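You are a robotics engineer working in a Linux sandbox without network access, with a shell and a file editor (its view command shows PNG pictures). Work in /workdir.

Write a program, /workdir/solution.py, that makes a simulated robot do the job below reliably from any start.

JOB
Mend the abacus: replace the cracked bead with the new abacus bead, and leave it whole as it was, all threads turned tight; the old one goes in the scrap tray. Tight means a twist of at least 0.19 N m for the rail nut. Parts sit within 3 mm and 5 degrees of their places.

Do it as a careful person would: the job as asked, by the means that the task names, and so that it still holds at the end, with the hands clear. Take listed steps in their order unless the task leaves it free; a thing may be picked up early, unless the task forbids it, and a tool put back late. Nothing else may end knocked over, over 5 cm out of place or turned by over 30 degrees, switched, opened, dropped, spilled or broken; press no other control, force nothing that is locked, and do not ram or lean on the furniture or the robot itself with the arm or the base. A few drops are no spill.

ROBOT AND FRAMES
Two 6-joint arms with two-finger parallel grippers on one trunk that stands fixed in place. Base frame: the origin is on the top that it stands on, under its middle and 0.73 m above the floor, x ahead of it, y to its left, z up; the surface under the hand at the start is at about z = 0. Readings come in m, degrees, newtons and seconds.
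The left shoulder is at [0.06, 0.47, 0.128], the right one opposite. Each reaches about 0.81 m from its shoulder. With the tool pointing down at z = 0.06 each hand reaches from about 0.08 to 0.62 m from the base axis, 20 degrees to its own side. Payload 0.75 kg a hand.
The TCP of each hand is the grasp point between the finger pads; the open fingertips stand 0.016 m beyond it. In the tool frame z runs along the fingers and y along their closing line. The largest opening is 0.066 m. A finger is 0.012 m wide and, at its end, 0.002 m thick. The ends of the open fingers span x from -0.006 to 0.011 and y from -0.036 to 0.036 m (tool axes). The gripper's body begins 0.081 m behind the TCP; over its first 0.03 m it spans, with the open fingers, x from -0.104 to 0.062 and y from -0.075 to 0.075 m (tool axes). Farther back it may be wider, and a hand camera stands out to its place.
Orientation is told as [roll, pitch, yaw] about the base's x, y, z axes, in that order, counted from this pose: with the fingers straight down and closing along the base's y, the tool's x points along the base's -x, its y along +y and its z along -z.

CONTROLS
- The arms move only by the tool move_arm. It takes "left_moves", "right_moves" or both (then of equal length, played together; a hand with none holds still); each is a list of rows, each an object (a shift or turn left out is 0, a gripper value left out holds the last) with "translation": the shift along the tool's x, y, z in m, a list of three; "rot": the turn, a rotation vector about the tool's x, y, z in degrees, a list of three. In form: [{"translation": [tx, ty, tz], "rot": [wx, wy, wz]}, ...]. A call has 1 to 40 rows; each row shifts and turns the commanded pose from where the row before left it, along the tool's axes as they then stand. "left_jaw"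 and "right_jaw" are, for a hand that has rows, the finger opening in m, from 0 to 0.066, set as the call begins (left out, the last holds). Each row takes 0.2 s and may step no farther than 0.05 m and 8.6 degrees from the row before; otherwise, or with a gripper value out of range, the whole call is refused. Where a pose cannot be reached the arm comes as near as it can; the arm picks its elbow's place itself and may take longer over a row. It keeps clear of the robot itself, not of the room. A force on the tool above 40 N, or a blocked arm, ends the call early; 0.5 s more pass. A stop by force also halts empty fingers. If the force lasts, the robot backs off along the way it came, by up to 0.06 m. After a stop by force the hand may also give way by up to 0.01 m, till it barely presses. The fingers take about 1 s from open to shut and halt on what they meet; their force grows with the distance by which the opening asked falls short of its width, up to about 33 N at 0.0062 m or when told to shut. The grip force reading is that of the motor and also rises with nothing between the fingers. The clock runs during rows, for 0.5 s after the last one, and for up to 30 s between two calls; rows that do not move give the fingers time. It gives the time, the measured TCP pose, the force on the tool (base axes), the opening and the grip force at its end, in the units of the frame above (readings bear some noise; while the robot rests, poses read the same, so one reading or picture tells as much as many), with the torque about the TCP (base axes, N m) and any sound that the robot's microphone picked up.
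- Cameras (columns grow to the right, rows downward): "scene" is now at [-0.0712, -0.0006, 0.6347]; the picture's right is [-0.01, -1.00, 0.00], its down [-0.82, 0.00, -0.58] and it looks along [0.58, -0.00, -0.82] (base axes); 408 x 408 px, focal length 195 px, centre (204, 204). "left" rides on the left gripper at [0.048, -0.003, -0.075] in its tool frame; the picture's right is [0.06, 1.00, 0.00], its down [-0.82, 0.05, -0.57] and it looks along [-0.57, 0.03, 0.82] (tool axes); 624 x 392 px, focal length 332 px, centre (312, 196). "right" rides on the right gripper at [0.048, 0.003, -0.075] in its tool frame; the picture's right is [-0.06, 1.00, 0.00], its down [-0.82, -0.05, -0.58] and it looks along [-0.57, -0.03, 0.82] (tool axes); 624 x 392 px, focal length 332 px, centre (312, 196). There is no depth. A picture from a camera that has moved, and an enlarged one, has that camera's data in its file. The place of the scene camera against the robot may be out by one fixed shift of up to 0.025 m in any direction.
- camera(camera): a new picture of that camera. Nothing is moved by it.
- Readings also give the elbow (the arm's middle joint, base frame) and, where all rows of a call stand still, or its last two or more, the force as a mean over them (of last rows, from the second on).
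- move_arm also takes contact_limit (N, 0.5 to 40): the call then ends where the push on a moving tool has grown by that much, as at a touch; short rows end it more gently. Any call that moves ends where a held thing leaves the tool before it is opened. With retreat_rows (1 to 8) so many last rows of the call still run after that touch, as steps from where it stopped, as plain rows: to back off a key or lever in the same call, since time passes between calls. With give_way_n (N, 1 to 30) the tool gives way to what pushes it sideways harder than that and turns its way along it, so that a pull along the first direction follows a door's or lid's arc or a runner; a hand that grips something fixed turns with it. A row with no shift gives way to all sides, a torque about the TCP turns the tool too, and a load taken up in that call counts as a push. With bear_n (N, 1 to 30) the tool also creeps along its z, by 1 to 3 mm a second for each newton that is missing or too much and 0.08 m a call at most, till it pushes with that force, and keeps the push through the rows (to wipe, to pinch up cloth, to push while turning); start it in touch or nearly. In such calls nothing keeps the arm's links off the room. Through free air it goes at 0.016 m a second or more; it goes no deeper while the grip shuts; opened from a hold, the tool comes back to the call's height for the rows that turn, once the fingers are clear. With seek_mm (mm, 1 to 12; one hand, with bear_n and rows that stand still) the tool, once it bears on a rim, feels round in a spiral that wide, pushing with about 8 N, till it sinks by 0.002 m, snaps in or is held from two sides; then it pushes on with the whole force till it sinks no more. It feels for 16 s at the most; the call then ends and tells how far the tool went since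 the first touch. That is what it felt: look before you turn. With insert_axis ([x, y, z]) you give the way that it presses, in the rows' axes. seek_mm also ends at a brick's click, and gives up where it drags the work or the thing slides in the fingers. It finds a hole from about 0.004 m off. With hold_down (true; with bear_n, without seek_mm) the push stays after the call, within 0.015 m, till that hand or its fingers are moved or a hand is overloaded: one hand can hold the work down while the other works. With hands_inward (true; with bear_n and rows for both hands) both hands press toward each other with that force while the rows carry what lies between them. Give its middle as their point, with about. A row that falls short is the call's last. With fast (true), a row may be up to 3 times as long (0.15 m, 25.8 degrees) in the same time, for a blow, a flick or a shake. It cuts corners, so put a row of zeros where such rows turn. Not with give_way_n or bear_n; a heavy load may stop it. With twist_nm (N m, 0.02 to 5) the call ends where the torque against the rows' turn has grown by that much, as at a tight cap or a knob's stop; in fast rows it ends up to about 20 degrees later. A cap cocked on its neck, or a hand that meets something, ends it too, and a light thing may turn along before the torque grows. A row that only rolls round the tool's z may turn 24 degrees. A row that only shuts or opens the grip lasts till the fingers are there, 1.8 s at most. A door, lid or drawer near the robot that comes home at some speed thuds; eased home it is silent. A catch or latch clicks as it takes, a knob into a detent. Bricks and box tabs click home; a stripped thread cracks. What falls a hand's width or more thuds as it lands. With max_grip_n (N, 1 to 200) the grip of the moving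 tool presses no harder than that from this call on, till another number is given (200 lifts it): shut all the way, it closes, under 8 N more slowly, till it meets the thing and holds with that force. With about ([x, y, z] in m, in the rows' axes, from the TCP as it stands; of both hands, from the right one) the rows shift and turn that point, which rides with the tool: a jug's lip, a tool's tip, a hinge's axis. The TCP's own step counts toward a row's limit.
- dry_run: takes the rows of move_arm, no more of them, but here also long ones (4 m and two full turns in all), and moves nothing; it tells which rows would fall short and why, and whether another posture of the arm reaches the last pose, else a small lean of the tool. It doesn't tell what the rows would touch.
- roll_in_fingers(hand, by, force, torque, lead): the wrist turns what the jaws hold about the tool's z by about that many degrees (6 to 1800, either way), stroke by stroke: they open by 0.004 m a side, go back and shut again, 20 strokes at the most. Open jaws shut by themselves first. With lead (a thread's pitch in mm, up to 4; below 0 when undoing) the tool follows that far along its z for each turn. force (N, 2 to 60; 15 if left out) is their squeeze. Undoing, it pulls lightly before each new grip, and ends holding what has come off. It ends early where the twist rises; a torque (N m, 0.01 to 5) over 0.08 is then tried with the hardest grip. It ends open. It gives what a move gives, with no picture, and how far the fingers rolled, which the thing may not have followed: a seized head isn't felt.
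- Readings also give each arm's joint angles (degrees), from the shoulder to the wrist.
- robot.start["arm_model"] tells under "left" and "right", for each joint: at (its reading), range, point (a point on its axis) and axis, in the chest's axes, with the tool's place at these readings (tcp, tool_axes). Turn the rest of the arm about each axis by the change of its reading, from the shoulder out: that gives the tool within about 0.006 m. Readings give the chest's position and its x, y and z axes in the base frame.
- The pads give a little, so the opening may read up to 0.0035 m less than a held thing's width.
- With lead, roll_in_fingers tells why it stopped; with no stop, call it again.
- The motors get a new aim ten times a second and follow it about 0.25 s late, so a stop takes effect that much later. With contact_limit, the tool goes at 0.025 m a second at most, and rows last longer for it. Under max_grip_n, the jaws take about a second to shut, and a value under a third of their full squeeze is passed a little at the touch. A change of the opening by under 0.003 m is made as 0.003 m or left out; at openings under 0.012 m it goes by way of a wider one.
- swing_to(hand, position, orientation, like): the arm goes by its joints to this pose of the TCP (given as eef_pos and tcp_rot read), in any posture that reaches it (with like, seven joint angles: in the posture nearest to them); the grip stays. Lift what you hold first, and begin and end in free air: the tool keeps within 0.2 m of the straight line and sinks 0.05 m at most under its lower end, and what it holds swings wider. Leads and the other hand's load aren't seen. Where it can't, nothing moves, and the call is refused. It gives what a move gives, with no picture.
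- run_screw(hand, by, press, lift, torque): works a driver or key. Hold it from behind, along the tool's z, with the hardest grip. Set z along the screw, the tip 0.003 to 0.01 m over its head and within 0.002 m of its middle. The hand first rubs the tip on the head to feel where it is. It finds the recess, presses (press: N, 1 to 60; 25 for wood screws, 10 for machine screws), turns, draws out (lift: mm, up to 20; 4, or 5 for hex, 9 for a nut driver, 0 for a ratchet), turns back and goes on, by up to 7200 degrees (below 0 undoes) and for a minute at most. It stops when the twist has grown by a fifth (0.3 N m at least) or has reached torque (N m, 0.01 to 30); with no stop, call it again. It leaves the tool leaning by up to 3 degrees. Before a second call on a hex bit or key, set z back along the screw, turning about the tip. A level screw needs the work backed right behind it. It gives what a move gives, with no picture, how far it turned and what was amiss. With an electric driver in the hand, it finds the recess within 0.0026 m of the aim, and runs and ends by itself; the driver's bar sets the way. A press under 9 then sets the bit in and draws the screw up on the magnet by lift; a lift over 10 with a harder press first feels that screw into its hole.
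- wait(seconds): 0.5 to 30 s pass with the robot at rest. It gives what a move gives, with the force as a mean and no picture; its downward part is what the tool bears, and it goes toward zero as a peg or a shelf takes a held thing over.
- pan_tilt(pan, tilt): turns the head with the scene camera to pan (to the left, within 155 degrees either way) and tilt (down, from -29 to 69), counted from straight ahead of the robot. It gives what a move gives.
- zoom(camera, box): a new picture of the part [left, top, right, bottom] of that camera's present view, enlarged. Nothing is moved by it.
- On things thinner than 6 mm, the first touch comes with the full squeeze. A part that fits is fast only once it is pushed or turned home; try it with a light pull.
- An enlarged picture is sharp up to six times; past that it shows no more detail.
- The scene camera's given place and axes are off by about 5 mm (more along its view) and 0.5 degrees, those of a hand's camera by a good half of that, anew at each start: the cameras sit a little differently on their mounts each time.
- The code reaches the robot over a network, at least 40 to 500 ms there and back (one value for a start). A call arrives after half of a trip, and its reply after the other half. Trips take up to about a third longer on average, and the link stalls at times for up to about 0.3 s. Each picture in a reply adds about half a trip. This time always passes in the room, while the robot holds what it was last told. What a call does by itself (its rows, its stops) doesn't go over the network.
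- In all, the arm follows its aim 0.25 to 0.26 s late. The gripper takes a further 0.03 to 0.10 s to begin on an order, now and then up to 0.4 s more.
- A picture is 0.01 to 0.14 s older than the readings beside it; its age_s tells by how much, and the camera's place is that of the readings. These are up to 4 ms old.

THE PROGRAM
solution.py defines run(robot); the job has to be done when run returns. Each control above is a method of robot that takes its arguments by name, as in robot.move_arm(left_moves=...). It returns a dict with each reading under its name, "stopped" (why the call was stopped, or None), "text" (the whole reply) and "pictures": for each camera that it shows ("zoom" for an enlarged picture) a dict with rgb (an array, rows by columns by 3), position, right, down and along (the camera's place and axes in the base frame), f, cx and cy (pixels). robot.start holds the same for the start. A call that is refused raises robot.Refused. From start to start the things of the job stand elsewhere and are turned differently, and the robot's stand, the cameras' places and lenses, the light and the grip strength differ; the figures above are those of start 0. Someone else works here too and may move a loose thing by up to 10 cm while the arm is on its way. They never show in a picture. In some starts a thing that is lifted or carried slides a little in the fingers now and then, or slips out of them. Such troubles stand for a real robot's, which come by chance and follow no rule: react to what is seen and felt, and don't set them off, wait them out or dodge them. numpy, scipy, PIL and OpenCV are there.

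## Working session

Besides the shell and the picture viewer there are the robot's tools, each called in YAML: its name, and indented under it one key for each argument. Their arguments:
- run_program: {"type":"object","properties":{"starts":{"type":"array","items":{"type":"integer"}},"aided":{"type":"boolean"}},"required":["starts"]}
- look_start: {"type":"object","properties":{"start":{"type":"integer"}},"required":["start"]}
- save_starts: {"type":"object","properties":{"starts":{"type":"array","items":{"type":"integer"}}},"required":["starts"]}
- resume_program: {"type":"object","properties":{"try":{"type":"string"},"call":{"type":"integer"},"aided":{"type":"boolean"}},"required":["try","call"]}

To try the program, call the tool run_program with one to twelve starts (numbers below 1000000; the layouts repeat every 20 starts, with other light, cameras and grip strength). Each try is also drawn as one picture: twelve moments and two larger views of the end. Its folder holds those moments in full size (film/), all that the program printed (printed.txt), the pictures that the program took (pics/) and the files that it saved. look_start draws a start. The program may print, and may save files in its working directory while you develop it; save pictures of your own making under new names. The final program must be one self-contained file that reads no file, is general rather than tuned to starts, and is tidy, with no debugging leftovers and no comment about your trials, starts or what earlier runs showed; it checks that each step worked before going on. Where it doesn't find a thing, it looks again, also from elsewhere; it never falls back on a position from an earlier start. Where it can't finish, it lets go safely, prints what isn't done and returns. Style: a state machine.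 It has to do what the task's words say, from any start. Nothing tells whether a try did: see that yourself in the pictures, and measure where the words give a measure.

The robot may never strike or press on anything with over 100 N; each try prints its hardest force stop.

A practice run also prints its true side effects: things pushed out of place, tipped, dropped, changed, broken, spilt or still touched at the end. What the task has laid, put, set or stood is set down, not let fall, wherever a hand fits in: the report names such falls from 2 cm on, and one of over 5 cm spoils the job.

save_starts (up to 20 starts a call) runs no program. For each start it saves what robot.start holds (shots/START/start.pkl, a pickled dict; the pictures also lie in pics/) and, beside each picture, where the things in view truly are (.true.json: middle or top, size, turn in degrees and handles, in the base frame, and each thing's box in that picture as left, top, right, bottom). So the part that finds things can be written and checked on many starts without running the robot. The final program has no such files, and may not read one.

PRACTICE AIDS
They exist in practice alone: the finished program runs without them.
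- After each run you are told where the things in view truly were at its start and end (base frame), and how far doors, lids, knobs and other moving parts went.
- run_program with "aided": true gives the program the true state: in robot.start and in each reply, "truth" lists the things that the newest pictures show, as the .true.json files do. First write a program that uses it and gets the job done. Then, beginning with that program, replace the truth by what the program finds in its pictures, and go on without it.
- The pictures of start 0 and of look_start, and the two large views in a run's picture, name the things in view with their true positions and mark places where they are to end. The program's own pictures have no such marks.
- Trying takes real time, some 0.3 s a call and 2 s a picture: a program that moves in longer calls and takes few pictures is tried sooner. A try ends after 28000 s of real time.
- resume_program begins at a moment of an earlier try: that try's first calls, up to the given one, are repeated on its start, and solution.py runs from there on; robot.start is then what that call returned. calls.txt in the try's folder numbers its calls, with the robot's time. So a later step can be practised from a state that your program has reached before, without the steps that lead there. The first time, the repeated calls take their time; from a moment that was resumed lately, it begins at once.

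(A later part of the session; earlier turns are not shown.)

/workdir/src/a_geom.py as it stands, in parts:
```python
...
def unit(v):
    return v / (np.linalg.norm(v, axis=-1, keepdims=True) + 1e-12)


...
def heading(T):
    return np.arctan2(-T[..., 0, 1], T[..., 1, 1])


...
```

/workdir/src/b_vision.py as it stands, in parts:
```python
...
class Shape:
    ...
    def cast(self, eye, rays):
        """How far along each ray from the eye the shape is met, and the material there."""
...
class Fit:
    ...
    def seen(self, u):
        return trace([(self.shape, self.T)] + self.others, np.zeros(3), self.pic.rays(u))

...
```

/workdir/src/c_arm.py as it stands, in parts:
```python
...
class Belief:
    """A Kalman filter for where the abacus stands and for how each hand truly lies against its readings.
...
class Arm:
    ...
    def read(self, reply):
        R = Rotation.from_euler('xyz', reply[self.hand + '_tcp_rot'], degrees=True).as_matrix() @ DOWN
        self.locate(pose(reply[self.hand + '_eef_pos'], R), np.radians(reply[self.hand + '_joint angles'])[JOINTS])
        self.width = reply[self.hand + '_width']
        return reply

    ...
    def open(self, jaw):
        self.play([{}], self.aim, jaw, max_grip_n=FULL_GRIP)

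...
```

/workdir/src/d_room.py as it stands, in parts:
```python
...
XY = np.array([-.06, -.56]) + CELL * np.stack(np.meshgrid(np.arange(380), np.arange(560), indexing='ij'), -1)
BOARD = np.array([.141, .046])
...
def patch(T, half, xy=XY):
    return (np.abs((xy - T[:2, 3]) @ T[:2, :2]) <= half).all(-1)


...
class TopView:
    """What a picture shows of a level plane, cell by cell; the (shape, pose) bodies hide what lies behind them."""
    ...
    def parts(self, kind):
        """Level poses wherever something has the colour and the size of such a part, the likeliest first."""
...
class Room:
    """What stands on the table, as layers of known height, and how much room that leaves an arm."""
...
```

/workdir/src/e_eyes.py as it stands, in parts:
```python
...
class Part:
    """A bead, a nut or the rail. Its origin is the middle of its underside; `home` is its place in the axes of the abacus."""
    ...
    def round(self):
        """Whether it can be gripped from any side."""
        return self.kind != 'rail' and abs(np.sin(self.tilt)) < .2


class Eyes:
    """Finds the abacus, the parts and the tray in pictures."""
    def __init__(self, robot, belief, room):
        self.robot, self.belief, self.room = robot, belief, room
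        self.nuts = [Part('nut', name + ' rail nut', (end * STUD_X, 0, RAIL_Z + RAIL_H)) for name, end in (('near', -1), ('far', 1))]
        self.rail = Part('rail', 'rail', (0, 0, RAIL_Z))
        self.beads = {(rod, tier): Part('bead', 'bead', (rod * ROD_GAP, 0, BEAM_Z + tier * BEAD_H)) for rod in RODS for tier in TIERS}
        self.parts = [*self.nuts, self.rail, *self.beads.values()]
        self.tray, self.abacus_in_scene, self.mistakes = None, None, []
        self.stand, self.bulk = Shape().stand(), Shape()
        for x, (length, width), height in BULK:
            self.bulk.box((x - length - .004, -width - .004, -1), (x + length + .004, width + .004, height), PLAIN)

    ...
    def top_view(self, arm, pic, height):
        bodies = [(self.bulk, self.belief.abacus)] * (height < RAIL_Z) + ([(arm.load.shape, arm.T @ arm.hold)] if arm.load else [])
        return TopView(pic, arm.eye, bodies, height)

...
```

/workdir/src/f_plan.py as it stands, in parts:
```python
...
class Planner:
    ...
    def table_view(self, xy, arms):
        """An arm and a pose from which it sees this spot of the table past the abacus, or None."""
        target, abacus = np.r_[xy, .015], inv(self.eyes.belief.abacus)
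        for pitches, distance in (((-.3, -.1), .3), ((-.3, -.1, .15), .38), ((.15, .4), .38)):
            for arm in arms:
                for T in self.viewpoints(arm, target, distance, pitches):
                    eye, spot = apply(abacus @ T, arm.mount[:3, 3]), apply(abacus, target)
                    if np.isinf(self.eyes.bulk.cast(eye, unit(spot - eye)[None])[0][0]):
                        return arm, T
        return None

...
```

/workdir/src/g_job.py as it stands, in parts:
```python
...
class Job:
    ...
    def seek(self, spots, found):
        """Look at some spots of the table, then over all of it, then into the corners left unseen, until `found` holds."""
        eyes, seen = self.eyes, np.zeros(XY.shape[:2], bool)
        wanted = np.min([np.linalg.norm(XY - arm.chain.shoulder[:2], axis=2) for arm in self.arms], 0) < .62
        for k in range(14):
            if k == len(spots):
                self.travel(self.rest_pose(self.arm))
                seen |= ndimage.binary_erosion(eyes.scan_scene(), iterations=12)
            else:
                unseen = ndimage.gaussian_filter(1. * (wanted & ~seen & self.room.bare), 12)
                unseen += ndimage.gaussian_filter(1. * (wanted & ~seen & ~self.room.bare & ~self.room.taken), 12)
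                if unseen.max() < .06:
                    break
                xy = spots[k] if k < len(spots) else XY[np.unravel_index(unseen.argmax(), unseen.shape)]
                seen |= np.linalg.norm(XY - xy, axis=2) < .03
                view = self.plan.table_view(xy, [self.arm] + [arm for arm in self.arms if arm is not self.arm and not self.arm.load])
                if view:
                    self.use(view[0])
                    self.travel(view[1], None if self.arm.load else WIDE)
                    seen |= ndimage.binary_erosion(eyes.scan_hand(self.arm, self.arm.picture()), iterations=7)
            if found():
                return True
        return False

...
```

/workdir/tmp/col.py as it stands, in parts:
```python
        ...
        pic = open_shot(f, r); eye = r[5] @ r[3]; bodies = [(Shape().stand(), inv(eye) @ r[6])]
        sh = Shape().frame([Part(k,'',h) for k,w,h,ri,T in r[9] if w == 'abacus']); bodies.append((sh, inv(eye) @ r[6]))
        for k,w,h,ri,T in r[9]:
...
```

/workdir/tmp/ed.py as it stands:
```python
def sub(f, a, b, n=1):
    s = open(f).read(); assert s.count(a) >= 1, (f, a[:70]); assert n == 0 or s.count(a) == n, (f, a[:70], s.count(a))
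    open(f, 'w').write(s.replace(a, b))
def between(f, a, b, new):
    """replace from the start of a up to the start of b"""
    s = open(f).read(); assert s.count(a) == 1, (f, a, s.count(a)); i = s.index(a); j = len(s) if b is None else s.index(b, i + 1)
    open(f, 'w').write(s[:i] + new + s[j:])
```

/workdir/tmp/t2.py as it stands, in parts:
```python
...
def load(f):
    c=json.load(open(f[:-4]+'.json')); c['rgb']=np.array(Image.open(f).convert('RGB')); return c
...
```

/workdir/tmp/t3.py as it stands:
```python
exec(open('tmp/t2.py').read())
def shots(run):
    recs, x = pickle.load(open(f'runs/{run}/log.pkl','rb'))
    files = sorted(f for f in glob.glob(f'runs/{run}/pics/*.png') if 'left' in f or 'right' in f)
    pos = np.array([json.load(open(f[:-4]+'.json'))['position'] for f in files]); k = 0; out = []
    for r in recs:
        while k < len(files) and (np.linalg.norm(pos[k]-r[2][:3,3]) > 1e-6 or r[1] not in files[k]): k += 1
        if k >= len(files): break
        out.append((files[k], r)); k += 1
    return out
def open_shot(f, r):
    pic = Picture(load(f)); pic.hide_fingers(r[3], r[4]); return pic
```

```bash
cd /workdir; python3 - <<'EOF'
exec(open('tmp/ed.py').read())
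f = 'src/g_job.py'
sub(f, '''                unseen = ndimage.gaussian_filter(1. * (wanted & ~seen & self.room.bare), 12)
                unseen += ndimage.gaussian_filter(1. * (wanted & ~seen & ~self.room.bare & ~self.room.taken), 12)
''', '''                unseen = ndimage.gaussian_filter(1. * (wanted & ~seen & (self.room.bare | ~self.room.taken)), 12)
''')
sub(f, "        for k in range(14):\n            if k == len(spots):", "        wanted &= ~patch(self.belief.abacus, BOARD - .02)\n        for k in range(20):\n            if k == len(spots):")
sub('src/e_eyes.py', "-width - .004, -1)", "-width - .004, 0)")
sub('src/f_plan.py', "if np.isinf(self.eyes.bulk.cast(eye, unit(spot - eye)[None])[0][0]):", "if self.eyes.bulk.cast(eye, unit(spot - eye)[None])[0][0] > np.linalg.norm(spot - eye):")
EOF
python3 -c "
import json,glob
d=json.load(open(glob.glob('shots/0/pics/*scene*.true.json')[0])); 
l=d if isinstance(d,list) else list(d.values())[0]
print(type(d), len(l)); print(l[0]); print({t.get('name') for t in l})"
sed -i 's/for k,w,h,ri,T in r\[9\]/for k,w,h,ri,T,*_ in r[9]/g' tmp/col.py
cat >> tmp/t3.py <<'EOF'
class FakeArm:
    hand = 'left'; q = None
    def __init__(s, f, r):
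        s.f, s.r = f, r; s.T, s.mount, s.width, s.hold = r[5], r[3], r[4], r[7]; s.eye = s.T @ s.mount
        s.load = Part(r[8], 'load', (0,0,0), 'hand') if r[8] else None
    def picture(s): return open_shot(s.f, s.r)
    def true(s, q): return s.T, None, np.zeros((6, 31))
def world(f, r):
    B = Belief(); B.x[:3] = *r[6][:2,3], heading(r[6]); room = Room(B); eyes = Eyes(None, B, room); eyes.parts = []
    for k,w,h,ri,T,*t in r[9]:
        p = Part(k, k, h, {'table':'lying'}.get(w,w)); p.rise, p.T = ri, T; p.tilt = t[0] if t else 0; eyes.parts.append(p)
    eyes.nuts, eyes.rail = eyes.parts[:2], eyes.parts[2]
    return FakeArm(f, r), eyes
EOF
cat > tmp/det.py <<'EOF'
exec(open('tmp/t3.py').read())
import collections
m0 = TopView.match
def m1(s, *a):
    r = m0(s, *a[:-1], .3); s.sc = r; return [x for x in r if x[0] > a[-1]]
TopView.match = m1
st = collections.defaultdict(list); fp = collections.Counter()
for run in ['011_start0','011_start4','011_start6','011_start14']:
    for f, r in shots(run)[3::5]:
        arm, eyes = world(f, r); pic = arm.picture(); view = eyes.top_view(arm, pic, .009)
        for kind in ('nut','bead','cracked'):
            got = view.parts(kind); truth = [p.T[:2,3] for p in eyes.parts if p.kind == kind and p.where == 'lying']
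            for xy in truth:
                vis = view.seen[np.linalg.norm(XY - xy, axis=2) < .012].mean()
                if vis > .8:
                    c = [(s, np.linalg.norm(T[:2,3]-xy)) for s, T in view.sc if np.linalg.norm(T[:2,3]-xy) < .02]
                    st[kind].append((c[0] if c else (0, 0)) + (any(np.linalg.norm(T[:2,3]-xy) < .02 for T in got),))
            for T in got:
                if all(np.linalg.norm(T[:2,3]-xy) > .025 for xy in truth): fp[kind] += 1; print('FP', run, r[0], kind, T[:2,3], [round(float(s),2) for s, W in view.sc if W is T])
for k, v in st.items():
    v = np.array(v, float); print(k, len(v), 'score', np.percentile(v[:,0],[0,10,50]), 'err', np.percentile(v[:,1],[50,90,100])*1000, 'found', v[:,2].mean())
EOF
time python3 tmp/det.py 2>&1 | tail -40
```

```text
FP 011_start14 33 cracked [-0.042  0.021] [0.62]
FP 011_start14 33 cracked [-0.044 -0.028] [0.55]
FP 011_start14 38 cracked [-0.049 -0.02 ] [0.75]
FP 011_start14 38 cracked [-0.053  0.025] [0.57]
FP 011_start14 43 cracked [-0.047 -0.02 ] [0.69]
FP 011_start14 43 cracked [-0.051  0.025] [0.58]
FP 011_start14 48 cracked [-0.048 -0.017] [0.65]
FP 011_start14 48 cracked [-0.052  0.023] [0.56]
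FP 011_start14 53 cracked [-0.048 -0.02 ] [0.67]
FP 011_start14 53 cracked [-0.052  0.028] [0.55]
FP 011_start14 78 bead [ 0.049 -0.137] [0.92]
FP 011_start14 78 cracked [-0.001  0.075] [0.5]
FP 011_start14 93 cracked [ 0.34  -0.097] [0.58]
FP 011_start14 118 nut [0.279 0.351] [0.99]
FP 011_start14 118 cracked [0.408 0.388] [0.52]
FP 011_start14 158 cracked [-0.046 -0.015] [0.71]
FP 011_start14 158 cracked [-0.053  0.025] [0.6]
FP 011_start14 163 cracked [-0.035 -0.014] [0.71]
FP 011_start14 163 cracked [-0.04   0.022] [0.59]
FP 011_start14 163 cracked [-0.04  -0.027] [0.55]
FP 011_start14 168 cracked [-0.054  0.026] [0.53]
FP 011_start14 173 cracked [-0.049 -0.02 ] [0.57]
FP 011_start14 173 cracked [-0.055  0.026] [0.54]
FP 011_start14 178 cracked [-0.035 -0.006] [0.75]
FP 011_start14 178 cracked [-0.044 -0.026] [0.58]
FP 011_start14 178 cracked [-0.045  0.026] [0.55]
FP 011_start14 183 cracked [-0.047 -0.014] [0.7]
FP 011_start14 183 cracked [-0.052  0.026] [0.58]
FP 011_start14 188 cracked [-0.048 -0.016] [0.6]
FP 011_start14 193 cracked [-0.036 -0.012] [0.7]
FP 011_start14 193 cracked [-0.04  0.02] [0.57]
FP 011_start14 198 cracked [-0.048 -0.018] [0.69]
FP 011_start14 198 cracked [-0.052  0.025] [0.64]
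FP 011_start14 203 cracked [-0.048 -0.021] [0.69]
FP 011_start14 203 cracked [-0.052  0.026] [0.54]
FP 011_start14 208 cracked [-0.051  0.02 ] [0.63]
FP 011_start14 208 cracked [-0.049 -0.019] [0.63]
bead 20 score [0.    0.703 0.906] err [2.04  4.511 5.327] found 0.95
nut 22 score [0.696 0.781 0.959] err [1.802 4.932 6.18 ] found 1.0
cracked 1 score [0.673 0.673 0.673] err [3.058 3.058 3.058] found 1.0Traceback (most recent call last):
  File "<string>", line 5, in <module>
    print(type(d), len(l)); print(l[0]); print({t.get('name') for t in l})
                   ~~~^^^
TypeError: object of type 'float' has no len()

real	0m16.302s
user	0m16.073s
sys	0m0.547s
```

```bash
cd /workdir && ls -la src && cat build.sh && wc -l src/*.py && cat src/a_*.py src/b_*.py
```

```text
total 132
drwxr-xr-x  2 agent agent  4096 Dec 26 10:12 .
drwxr-xr-x 10 agent agent  4096 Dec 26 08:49 ..
-rw-r--r--  1 agent agent  1392 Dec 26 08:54 a_geom.py
-rw-r--r--  1 agent agent 19132 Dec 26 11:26 b_vision.py
-rw-r--r--  1 agent agent 17739 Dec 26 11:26 c_arm.py
-rw-r--r--  1 agent agent  6435 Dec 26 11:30 d_room.py
-rw-r--r--  1 agent agent 17119 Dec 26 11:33 e_eyes.py
-rw-r--r--  1 agent agent  7541 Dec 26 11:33 f_plan.py
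-rw-r--r--  1 agent agent 26268 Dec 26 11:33 g_job.py
-rw-r--r--  1 agent agent  7292 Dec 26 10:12 x_insert.py
-rw-r--r--  1 agent agent  5824 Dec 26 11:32 z_debug.py
#!/bin/sh
# ./build.sh            -> final program;  ./build.sh src/z_debug.py [more] -> with logging
cd /workdir; cat src/[a-g]_*.py "$@" > solution.py; python3 -m py_compile solution.py
    66 src/a_geom.py
   359 src/b_vision.py
   372 src/c_arm.py
   113 src/d_room.py
   297 src/e_eyes.py
   118 src/f_plan.py
   561 src/g_job.py
   124 src/x_insert.py
    80 src/z_debug.py
  2090 total
import cv2
import numpy as np
from scipy import ndimage
from scipy.spatial.transform import Rotation

# ---------------------------------------------------------------- poses
UP = np.array([0, 0, 1.])


def pose(p=(0, 0, 0), R=None):
    T = np.eye(4)
    T[:3, 3] = p
    if R is not None:
        T[:3, :3] = R
    return T


def inv(T):
    return pose(-T[:3, :3].T @ T[:3, 3], T[:3, :3].T)


def apply(T, X):
    return np.asarray(X, float) @ T[:3, :3].T + T[:3, 3]


def rot(v):
    return cv2.Rodrigues(np.asarray(v, float))[0]


def rotvec(R):
    return Rotation.from_matrix(R).as_rotvec()


def unit(v):
    return v / (np.linalg.norm(v, axis=-1, keepdims=True) + 1e-12)


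def nudged(T, d):
    """T shifted by d[:3] and turned by d[3:] about its own origin, both in the outer axes."""
    return pose(T[:3, 3] + d[:3], rot(d[3:]) @ T[:3, :3])


def gap(A, B):
    """The nudge that takes B to A."""
    return np.r_[A[:3, 3] - B[:3, 3], rotvec(A[:3, :3] @ B[:3, :3].T)]


def level(xy, yaw=0, z=0):
    return pose((xy[0], xy[1], z), rot(UP * yaw))


def raised(T, height):
    return pose(UP * height) @ T


def heading(T):
    return np.arctan2(-T[..., 0, 1], T[..., 1, 1])


def wrap(angle):
    return (angle + np.pi) % (2 * np.pi) - np.pi


def angle_between(A, B):
    """The angle between the z axes of two poses."""
    return np.arccos(np.clip(A[:3, 2] @ B[:3, 2], -1, 1))


# ---------------------------------------------------------------- shapes
TABLE, DARK, WOOD, BEAD, BRASS, STEEL, CANE, GREY, HOLE, PLAIN = range(10)
TINT = np.array([[125, 148, 125], [55, 46, 42], [185, 145, 95], [140, 75, 28], [165, 118, 25],
                 [130, 125, 122], [150, 130, 80], [115, 108, 105], [20, 15, 10], [0, 0, 0]], float)
KIND = np.array([0, 1, 2, 2, 2, 3, 3, 4, 1, 3])      # green, dark, warm, anything, not green

# The abacus in its own axes: x runs along the rail, and the origin is on the table under its middle.
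FRAME_X, FRAME_Y, POST_X, BOARD_Z, BEAM_Z = .1039, .01495, .088, .0077, .065
RAIL_Z, RAIL_H, BEAD_H, NUT_H = .149, .014, .017, .015
ROD_GAP, ROD_TOP, STUD_X, STUD_TOP = .034, .1582, .096, .174
RODS, TIERS = range(-2, 3), range(4)


class Shape:
    """Boxes and turned solids with upright axes, and the edges that they show."""

    def __init__(self):
        self.boxes, self.bands, self.lines, self.rings = [], [], [], []

    def box(self, a, b, material):
        lo, hi = np.minimum(a, b), np.maximum(a, b)
        self.boxes.append([*lo, *hi, material])
        for k in range(3):
            for pick in ((0, 0), (0, 1), (1, 0), (1, 1)):
                p = np.where(np.insert(pick, k, 0), hi, lo)
                self.lines.append([p, np.where(np.arange(3) == k, hi, p)])
        return self

    def lathe(self, at, profile, material):
        x, y, z = at
        for (r0, z0), (r1, z1) in zip(profile, profile[1:]):
            self.bands.append([x, y, r0, r1, z + z0, z + z1, material])
        self.rings += [[x, y, z + h, r] for r, h in profile if r > 0]
        return self

    def spot(self, at, radius, material):
        return self.lathe(at, [(radius, 2e-5), (0, 2e-5)], material)

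    def bead(self, at, material=BEAD):
        self.lathe(at, [(0, 0), (.0068, 0), (.014, .0061), (.014, .0109), (.0068, BEAD_H), (0, BEAD_H)], material)
        return self.spot(np.add(at, (0, 0, BEAD_H)), .0035, HOLE)

    def cracked(self, at):
        return self.bead(at, GREY)

    def nut(self, at):
        self.lathe(at, [(0, 0), (.009, 0), (.009, .005), (.0124, .005), (.0124, .0144), (.0119, NUT_H), (0, NUT_H)], BRASS)
        return self.spot(np.add(at, (0, 0, NUT_H)), .0033, HOLE)

    def rail(self, at):
        top, half = np.add(at, (0, 0, RAIL_H)), np.array([FRAME_X, FRAME_Y, 0])
        self.box(np.subtract(at, half), top + half, DARK)
        for rod in RODS:
            self.spot(top + (rod * ROD_GAP, 0, 0), .003, HOLE)
        for end in (-1, 1):
            self.spot(top + (end * STUD_X, 0, 0), .0034, HOLE)
        return self

    def stand(self):
        self.box((-.1396, -.0448, 0), (.1396, .0448, BOARD_Z), WOOD)
        for end in (-1, 1):
            self.box((end * FRAME_X, -FRAME_Y, BOARD_Z), (end * .1168, FRAME_Y, .057), WOOD)
            for face in (-1, 1):
                self.box((end * .0821, face * FRAME_Y, BOARD_Z), (end * .1168, face * .0272, .057), WOOD)
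                self.spot((end * .13, face * .034, BOARD_Z), .0035, PLAIN)
        return self

    def frame(self, parts):
        """The frame with its rods and studs, and the given parts at their places on it."""
        self.box((-POST_X, -FRAME_Y, BOARD_Z), (POST_X, FRAME_Y, .024), DARK)
        self.box((-POST_X, -.012, .053), (POST_X, .012, BEAM_Z), PLAIN)
        for end in (-1, 1):
            self.box((end * POST_X, -FRAME_Y, BOARD_Z), (end * FRAME_X, FRAME_Y, RAIL_Z), DARK)
            self.lathe((end * STUD_X, 0, 0), [(.003, RAIL_Z), (.003, STUD_TOP - .0015), (.00205, STUD_TOP), (0, STUD_TOP)], STEEL)
        for rod in RODS:
            self.lathe((rod * ROD_GAP, 0, 0), [(.00255, .024), (.00255, ROD_TOP - .0045), (.0013, ROD_TOP), (0, ROD_TOP)], CANE)
            self.bead((rod * ROD_GAP, 0, .024))
        for part in parts:
            getattr(self, part.kind)(part.home)
        return self

    def cast(self, eye, rays):
        """How far along each ray from the eye the shape is met, and the material there."""
        hits, materials = [np.full((len(rays), 1), np.inf)], [[TABLE]]
        with np.errstate(divide='ignore', invalid='ignore'):
            if self.boxes:
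                B = np.array(self.boxes)
                a, b = ((B[None, :, k:k + 3] - eye) / rays[:, None] for k in (0, 3))
                enter, leave = np.minimum(a, b).max(2), np.maximum(a, b).min(2)
                hits.append(np.where((enter < leave) & (enter > 0), enter, np.inf))
                materials.append(B[:, 6])
            if self.bands:
                B = np.array(self.bands)
                flat = B[:, 4] == B[:, 5]
                dx, dy, dz = rays.T[:, :, None]
                x, y, r0, r1, z0, z1, material = B[flat].T
                t = (z0 - eye[2]) / dz
                r = np.hypot(eye[0] - x + t * dx, eye[1] - y + t * dy)
                hits.append(np.where(((r - r0) * (r - r1) <= 0) & (t > 0), t, np.inf))
                materials.append(material)
                x, y, r0, r1, z0, z1, material = B[~flat].T
                slope = (r1 - r0) / (z1 - z0)
                ex, ey, er = eye[0] - x, eye[1] - y, r0 + slope * (eye[2] - z0)
                a = dx * dx + dy * dy - (slope * dz) ** 2
                b = ex * dx + ey * dy - er * slope * dz
                t = (-b - np.sqrt(b * b - a * (ex * ex + ey * ey - er * er))) / a
                z = eye[2] + t * dz
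                hits.append(np.where(((z - z0) * (z - z1) <= 0) & (t > 0), t, np.inf))
                materials.append(material)
        hits = np.hstack(hits)
        first = hits.argmin(1)
        return hits[np.arange(len(rays)), first], np.concatenate(materials).astype(int)[first]

    def outline(self, eye, step):
        """Points on edges and contours, about the angle `step` apart as seen from the eye, with their tangents."""
        lines, points, tangents = list(self.lines), [], []
        for x, y, r0, r1, z0, z1, _ in self.bands:
            away = np.hypot(eye[0] - x, eye[1] - y) + 1e-9
            c = 2 if z0 == z1 else (r0 + (r1 - r0) * (eye[2] - z0) / (z1 - z0)) / away
            if abs(c) < 1:
                for a in np.arctan2(eye[1] - y, eye[0] - x) + np.array([-1, 1]) * np.arccos(c):
                    lines.append([np.array([x + r * np.cos(a), y + r * np.sin(a), z]) for r, z in ((r0, z0), (r1, z1))])
        for a, b in lines:
            n = min(int(np.arccos(min(1, unit(a - eye) @ unit(b - eye))) / step / 1.5), 120)
            points.append(a + (b - a) * ((np.arange(n) + .5) / max(n, 1))[:, None])
            tangents.append(np.tile(unit(b - a), (n, 1)))
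        for x, y, z, r in self.rings:
            n = int(np.clip(6.3 * r / np.linalg.norm(eye - (x, y, z)) / step, 8, 120))
            a = np.arange(n) * 2 * np.pi / n
            points.append(np.c_[x + r * np.cos(a), y + r * np.sin(a), np.full(n, z)])
            tangents.append(np.c_[-np.sin(a), np.cos(a), 0 * a])
        return np.vstack(points), np.vstack(tangents)


# ---------------------------------------------------------------- pictures
FINGER_EDGES = np.array([[[7.50, 0, 18.74], [15.11, 16.42, -19.06]],
                         [[7.13, 0, 14.36], [-1.70, -.18, 13.94]],
                         [[-1.58, -.05, 13.19], [-22.75, 5.88, -44.33]]]) / 1000


def step(x, width):
    return 1 / (1 + np.exp(np.clip(-x / width, -30, 30)))


class Picture:
    """One picture with its lens; points are given in the camera's axes."""

    def __init__(self, shot, table=None):
        self.rgb = shot['rgb'].astype(np.float32)
        self.f, self.centre = shot['f'], np.array([shot['cx'], shot['cy']]) - .5
        U, _, V = np.linalg.svd(np.array([shot['right'], shot['down'], shot['along']]).T)
        self.told = pose(shot['position'], U @ V)
        self.size = np.array(self.rgb.shape[1::-1])
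        self.blind = np.zeros(self.rgb.shape[:2], np.uint8)
        self.table = self.table_colour() if table is None else table
        logs = np.log((cv2.GaussianBlur(self.rgb, (0, 0), 1) + 6) / (self.table + 6)).astype(np.float32)
        self.light, self.red, self.blue = logs[..., 1], logs[..., 0] - logs[..., 1], logs[..., 2] - logs[..., 1]
        self.green = step(.11 - self.red, .02) * step(self.light + 1, .1)
        self.scarlet = step(self.red - .65, .05) * step(self.blue + .15, .04) * step(self.light + self.red + .7, .1)
        warm = step(self.red - self.blue - .52, .06) * step(self.light + self.red + 1, .1) * step(-self.blue - .1, .04)
        other = (1 - self.green) * (1 - warm)
        dark = other * (1 - self.scarlet) * step(-.3 - self.light, .1)
        self.kinds = np.dstack([self.green + .6 * (other - dark), dark, warm, 0 * warm + .5, other * (1 - self.scarlet)])

    def table_colour(self):
        c = self.rgb[::4, ::4].reshape(-1, 3) + 1
        c = c[c[:, 1] > 60]
        red = np.log(c[:, 0] / c[:, 1])
        return np.median(c[red < np.percentile(red, 5) + .06], 0)

    def pixels(self, X):
        return self.f * X[..., :2] / np.maximum(X[..., 2:], 1e-3) + self.centre

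    def rays(self, u):
        u = np.asarray(u, float)
        return unit(np.concatenate([(u - self.centre) / self.f, np.ones_like(u[..., :1])], -1))

    def shows(self, u, margin=3):
        inside = ((u > margin) & (u < self.size - 1 - margin)).all(-1)
        k = np.clip(u, 0, self.size - 1).astype(int)
        return inside & (self.blind[k[..., 1], k[..., 0]] == 0)

    def colours(self, u):
        u = np.asarray(u, np.float32)
        return cv2.remap(self.rgb, u[..., 0], u[..., 1], cv2.INTER_LINEAR, borderMode=cv2.BORDER_REPLICATE)

    def hide_fingers(self, mount, width):
        (a0, a1), (b0, b1), (c0, c1) = FINGER_EDGES
        for side in (-1, 1):
            corners = np.array([a1, b0, b1, c1, c1 + (0, 0, -.015), (0, .09, -.06), (.03, .09, -.045), (.024, .02, -.036)])
            u = self.pixels(apply(inv(mount), (corners + (0, width / 2, 0)) * (1, side, 1)))
            cv2.fillPoly(self.blind, [np.round(u).astype(np.int32)], 1)
        self.blind = cv2.dilate(self.blind, np.ones((3, 3), np.uint8), iterations=int(self.f / 332 * 2 + 3))

    def edges(self, u, normals, contrast, reach):
        """Offsets along the normals to the edges that have the given colour steps (any step where that is zero)."""
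        offsets = np.arange(-reach - 3, reach + 3.1, .5)
        grid = u[:, None] + normals[:, None] * offsets[:, None]
        along = normals[:, None, ::-1] * (1, -1)
        profile = sum(self.colours(grid + k * along) for k in (-1, 0, 1)) / 3
        slope = ndimage.gaussian_filter1d(profile, 1.8, axis=1, order=1) * 2
        signed = np.abs(contrast).sum(1) > 0
        strength = np.where(signed[:, None], (slope * unit(contrast)[:, None]).sum(2), np.linalg.norm(slope, axis=2))
        before, middle, after = strength[:, 5:-7], strength[:, 6:-6], strength[:, 7:-5]
        peaks = np.where((middle >= before) & (middle > after), np.minimum(middle, 25 + .1 * middle), 0)
        at = np.arange(len(u)), (peaks * np.exp(-.7 * (offsets[6:-6] / reach) ** 2)).argmax(1)
        fine = .25 * (before[at] - after[at]) / (before[at] - 2 * middle[at] + after[at] - 1e-6)
        return offsets[6:-6][at[1]] + np.clip(fine, -.25, .25), peaks[at]


# ---------------------------------------------------------------- fitting shapes to pictures
def trace(bodies, eye, rays):
    """The nearest of the (shape, pose) bodies along each ray: distance, material and body."""
    hits = [shape.cast(apply(inv(T), eye), rays @ T[:3, :3]) for shape, T in bodies]
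    depth, material = np.array([h[0] for h in hits]), np.array([h[1] for h in hits])
    first = depth.argmin(0)
    at = first, np.arange(len(rays))
    return depth[at], material[at], first


def pixel_rates(pic, X, pivot, axes):
    """How the pixels of points X move as their body is nudged about the pivot along the given axes."""
    J = np.zeros((len(X), 2, 3))
    J[:, 0, 0] = J[:, 1, 1] = 1
    J[:, :, 2] = -X[:, :2] / X[:, 2:]
    J *= pic.f / X[:, 2, None, None]
    return np.concatenate([J @ axes, np.cross((X - pivot)[:, None], J) @ axes], 2)


class Fit:
    """The pose of a shape in a camera's axes, drawn from its picture and from a guess of known spread.

    The spread is told for shifts along and turns about the shape's own axes, the turns going about `pivot`."""

    def __init__(self, pic, shape, guess, spread, others=(), pivot=(0, 0, 0)):
        self.pic, self.shape, self.others = pic, shape, list(others)
        self.spread, self.pivot, self.axes = np.asarray(spread, float), apply(guess, pivot), guess[:3, :3]
        self.guess, self.T, self.offset = guess, guess, np.zeros(6)
        self.share, self.count, self.information = 0, 0, np.diag(self.spread ** -2)

    def set(self, offset):
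        self.offset = offset
        R = rot(self.axes @ offset[3:])
        self.T = pose(self.pivot - R @ self.pivot + self.axes @ offset[:3], R) @ self.guess

    def rates(self, X):
        return pixel_rates(self.pic, X, self.pivot + self.axes @ self.offset[:3], self.axes)

    def seen(self, u):
        return trace([(self.shape, self.T)] + self.others, np.zeros(3), self.pic.rays(u))

    def visible_edges(self, spacing):
        """Visible edge points in the shape's axes, their normals in the picture and the colour steps across them."""
        pic = self.pic
        points, tangents = self.shape.outline(inv(self.T)[:3, 3], spacing / pic.f)
        X = apply(self.T, points)
        u = pic.pixels(X)
        normals = unit(pic.pixels(apply(self.T, points + 1e-5 * tangents)) - u)[:, ::-1] * (1, -1)
        keep = np.flatnonzero(pic.shows(u) & (X[:, 2] > .02))
        depth, _, _ = self.seen(u[keep])
        keep = keep[depth > np.linalg.norm(X[keep], axis=1) - 2e-4]
        points, u, normals = points[keep], u[keep], normals[keep]
        (_, a, _), (_, b, _) = self.seen(u - 1.5 * normals), self.seen(u + 1.5 * normals)
        keep = (a != PLAIN) & (b != PLAIN) & (a != b)
        return points[keep], normals[keep], ((TINT[b] - TINT[a]) * ((a != GREY) & (b != GREY))[:, None])[keep]

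    def search(self, scales=(10, 5, 2.5)):
        """Coarse stage: lay the shape's green, dark and warm regions over those of the picture."""
        pic, chance = self.pic, np.random.default_rng(0)
        cloud = np.diag(self.spread ** 2)
        for scale in scales:
            points, normals, _ = self.visible_edges(6)
            if len(points) < 12:
                break
            pick = chance.integers(len(points), size=500)
            u = pic.pixels(apply(self.T, points[pick])) + normals[pick] * scale * chance.choice([-1.5, -.8, .8, 1.5], (500, 1))
            depth, material, body = self.seen(u)
            depth = np.where(np.isfinite(depth), depth, np.linalg.norm(apply(self.T, points[pick]), axis=1))
            keep = (body == 0) & pic.shows(u)
            if keep.sum() < 20:
                break
            u, kind = u[keep], KIND[material[keep]]
            J = self.rates(pic.rays(u) * depth[keep, None]).astype(np.float32)
            maps = cv2.GaussianBlur(np.where(pic.blind[..., None], .5, pic.kinds).astype(np.float32), (0, 0), scale * .4)
            maps[[0, -1]] = maps[:, [0, -1]] = .5
            best = np.zeros(6)
            for _ in range(3):
                tries = chance.multivariate_normal(best, cloud, 1500)
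                tries[0] = best
                v = np.clip(u[..., None] + J @ tries.T.astype(np.float32) + .5, 0, pic.size[:, None] - 1).astype(int)
                score = maps[v[:, 1], v[:, 0], kind[:, None]].mean(0) - .003 * (((self.offset + tries) / self.spread) ** 2).sum(1)
                elite = tries[np.argsort(-score)[:50]]
                best, cloud = elite[:8].mean(0), 1.5 * np.cov(elite.T)
            self.set(self.offset + best)
            cloud = 2 * cloud + np.diag((.03 * self.spread) ** 2)
        return self

    def refine(self, reaches=(5, 3, 2)):
        """Fine stage: pull the shape's edges onto those of the picture."""
        pic = self.pic
        for reach in reaches:
            points, normals, contrast = self.visible_edges(4)
            if len(points) < 12:
                self.share = self.count = 0
                break
            u = pic.pixels(apply(self.T, points))
            offsets, strength = pic.edges(u, normals, contrast, reach)
            found, trust = u + normals * offsets[:, None], np.clip((strength - 2) / 8, 0, 1)
            for _ in range(6):
                X = apply(self.T, points)
                miss = ((found - pic.pixels(X)) * normals).sum(1)
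                J = (self.rates(X) * normals[..., None]).sum(1)
                weight = trust / (1 + (miss / (.25 * reach)) ** 2)
                self.information = (J.T * weight) @ J + np.diag(self.spread ** -2)
                self.set(self.offset + np.linalg.solve(self.information, (J.T * weight) @ miss - self.offset / self.spread ** 2))
            good = (np.abs(miss) < 1.2) & (trust > .1)
            self.share, self.count = good.mean(), good.sum()
        return self

    def likeness(self):
        """How well the picture has the shape's colours just inside its edges."""
        points, normals, _ = self.visible_edges(4)
        u = self.pic.pixels(apply(self.T, np.r_[points, points])) + 5 * np.r_[normals, -normals]
        _, material, body = self.seen(u)
        keep = (body == 0) & (material != TABLE) & (material != HOLE) & self.pic.shows(u)
        x, y = u[keep].round().astype(int).T
        return self.pic.kinds[y, x, KIND[np.where(material == DARK, GREY, material)[keep]]].mean() if keep.any() else 0


def fit_mount(nominal, pictures, opening):
    """The camera's true pose on the hand, from the edges of the fingers in its pictures."""
    spread = np.array([.002] * 3 + [.005] * 3)
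    a, b = FINGER_EDGES[:, 0, None], FINGER_EDGES[:, 1, None]
    points = (a + (b - a) * np.linspace(.1, .9, 14)[:, None]).reshape(-1, 3)
    tangents = np.repeat(b - a, 14, 1).reshape(-1, 3)
    offset = np.zeros(6)
    for reach in (22, 12, 6, 3, 3):
        rows = []
        T = inv(nudged(nominal, offset))
        for pic in pictures:
            for side in (-1, 1):
                place = lambda P: apply(T, (P + (0, opening / 2, 0)) * (1, side, 1))
                X = place(points)
                u = pic.pixels(X)
                normals = unit(pic.pixels(place(points + 1e-3 * tangents)) - u)[:, ::-1] * (1, -1)
                normals *= np.sign(((u - pic.pixels(place(np.array([0, .006, -.005])))) * normals).sum(1))[:, None]
                miss, strength = pic.edges(u, normals, np.ones((len(u), 3)), reach)
                J = -(pixel_rates(pic, X, np.zeros(3), T[:3, :3]) * normals[..., None]).sum(1)
                rows.append(np.c_[J, miss, strength > 12][pic.shows(u)])
        rows = np.vstack(rows)
        J, miss, trust = rows[:, :6], rows[:, 6], rows[:, 7]
        change = np.zeros(6)
        for k in range(12):
            weight = 4 * trust / (1 + ((miss - J @ change) / max(.5, reach * .7 ** k)) ** 2)
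            change = np.linalg.solve((J.T * weight) @ J + np.diag(spread ** -2), (J.T * weight) @ miss - offset / spread ** 2)
        offset += change
    return nudged(nominal, offset)
```

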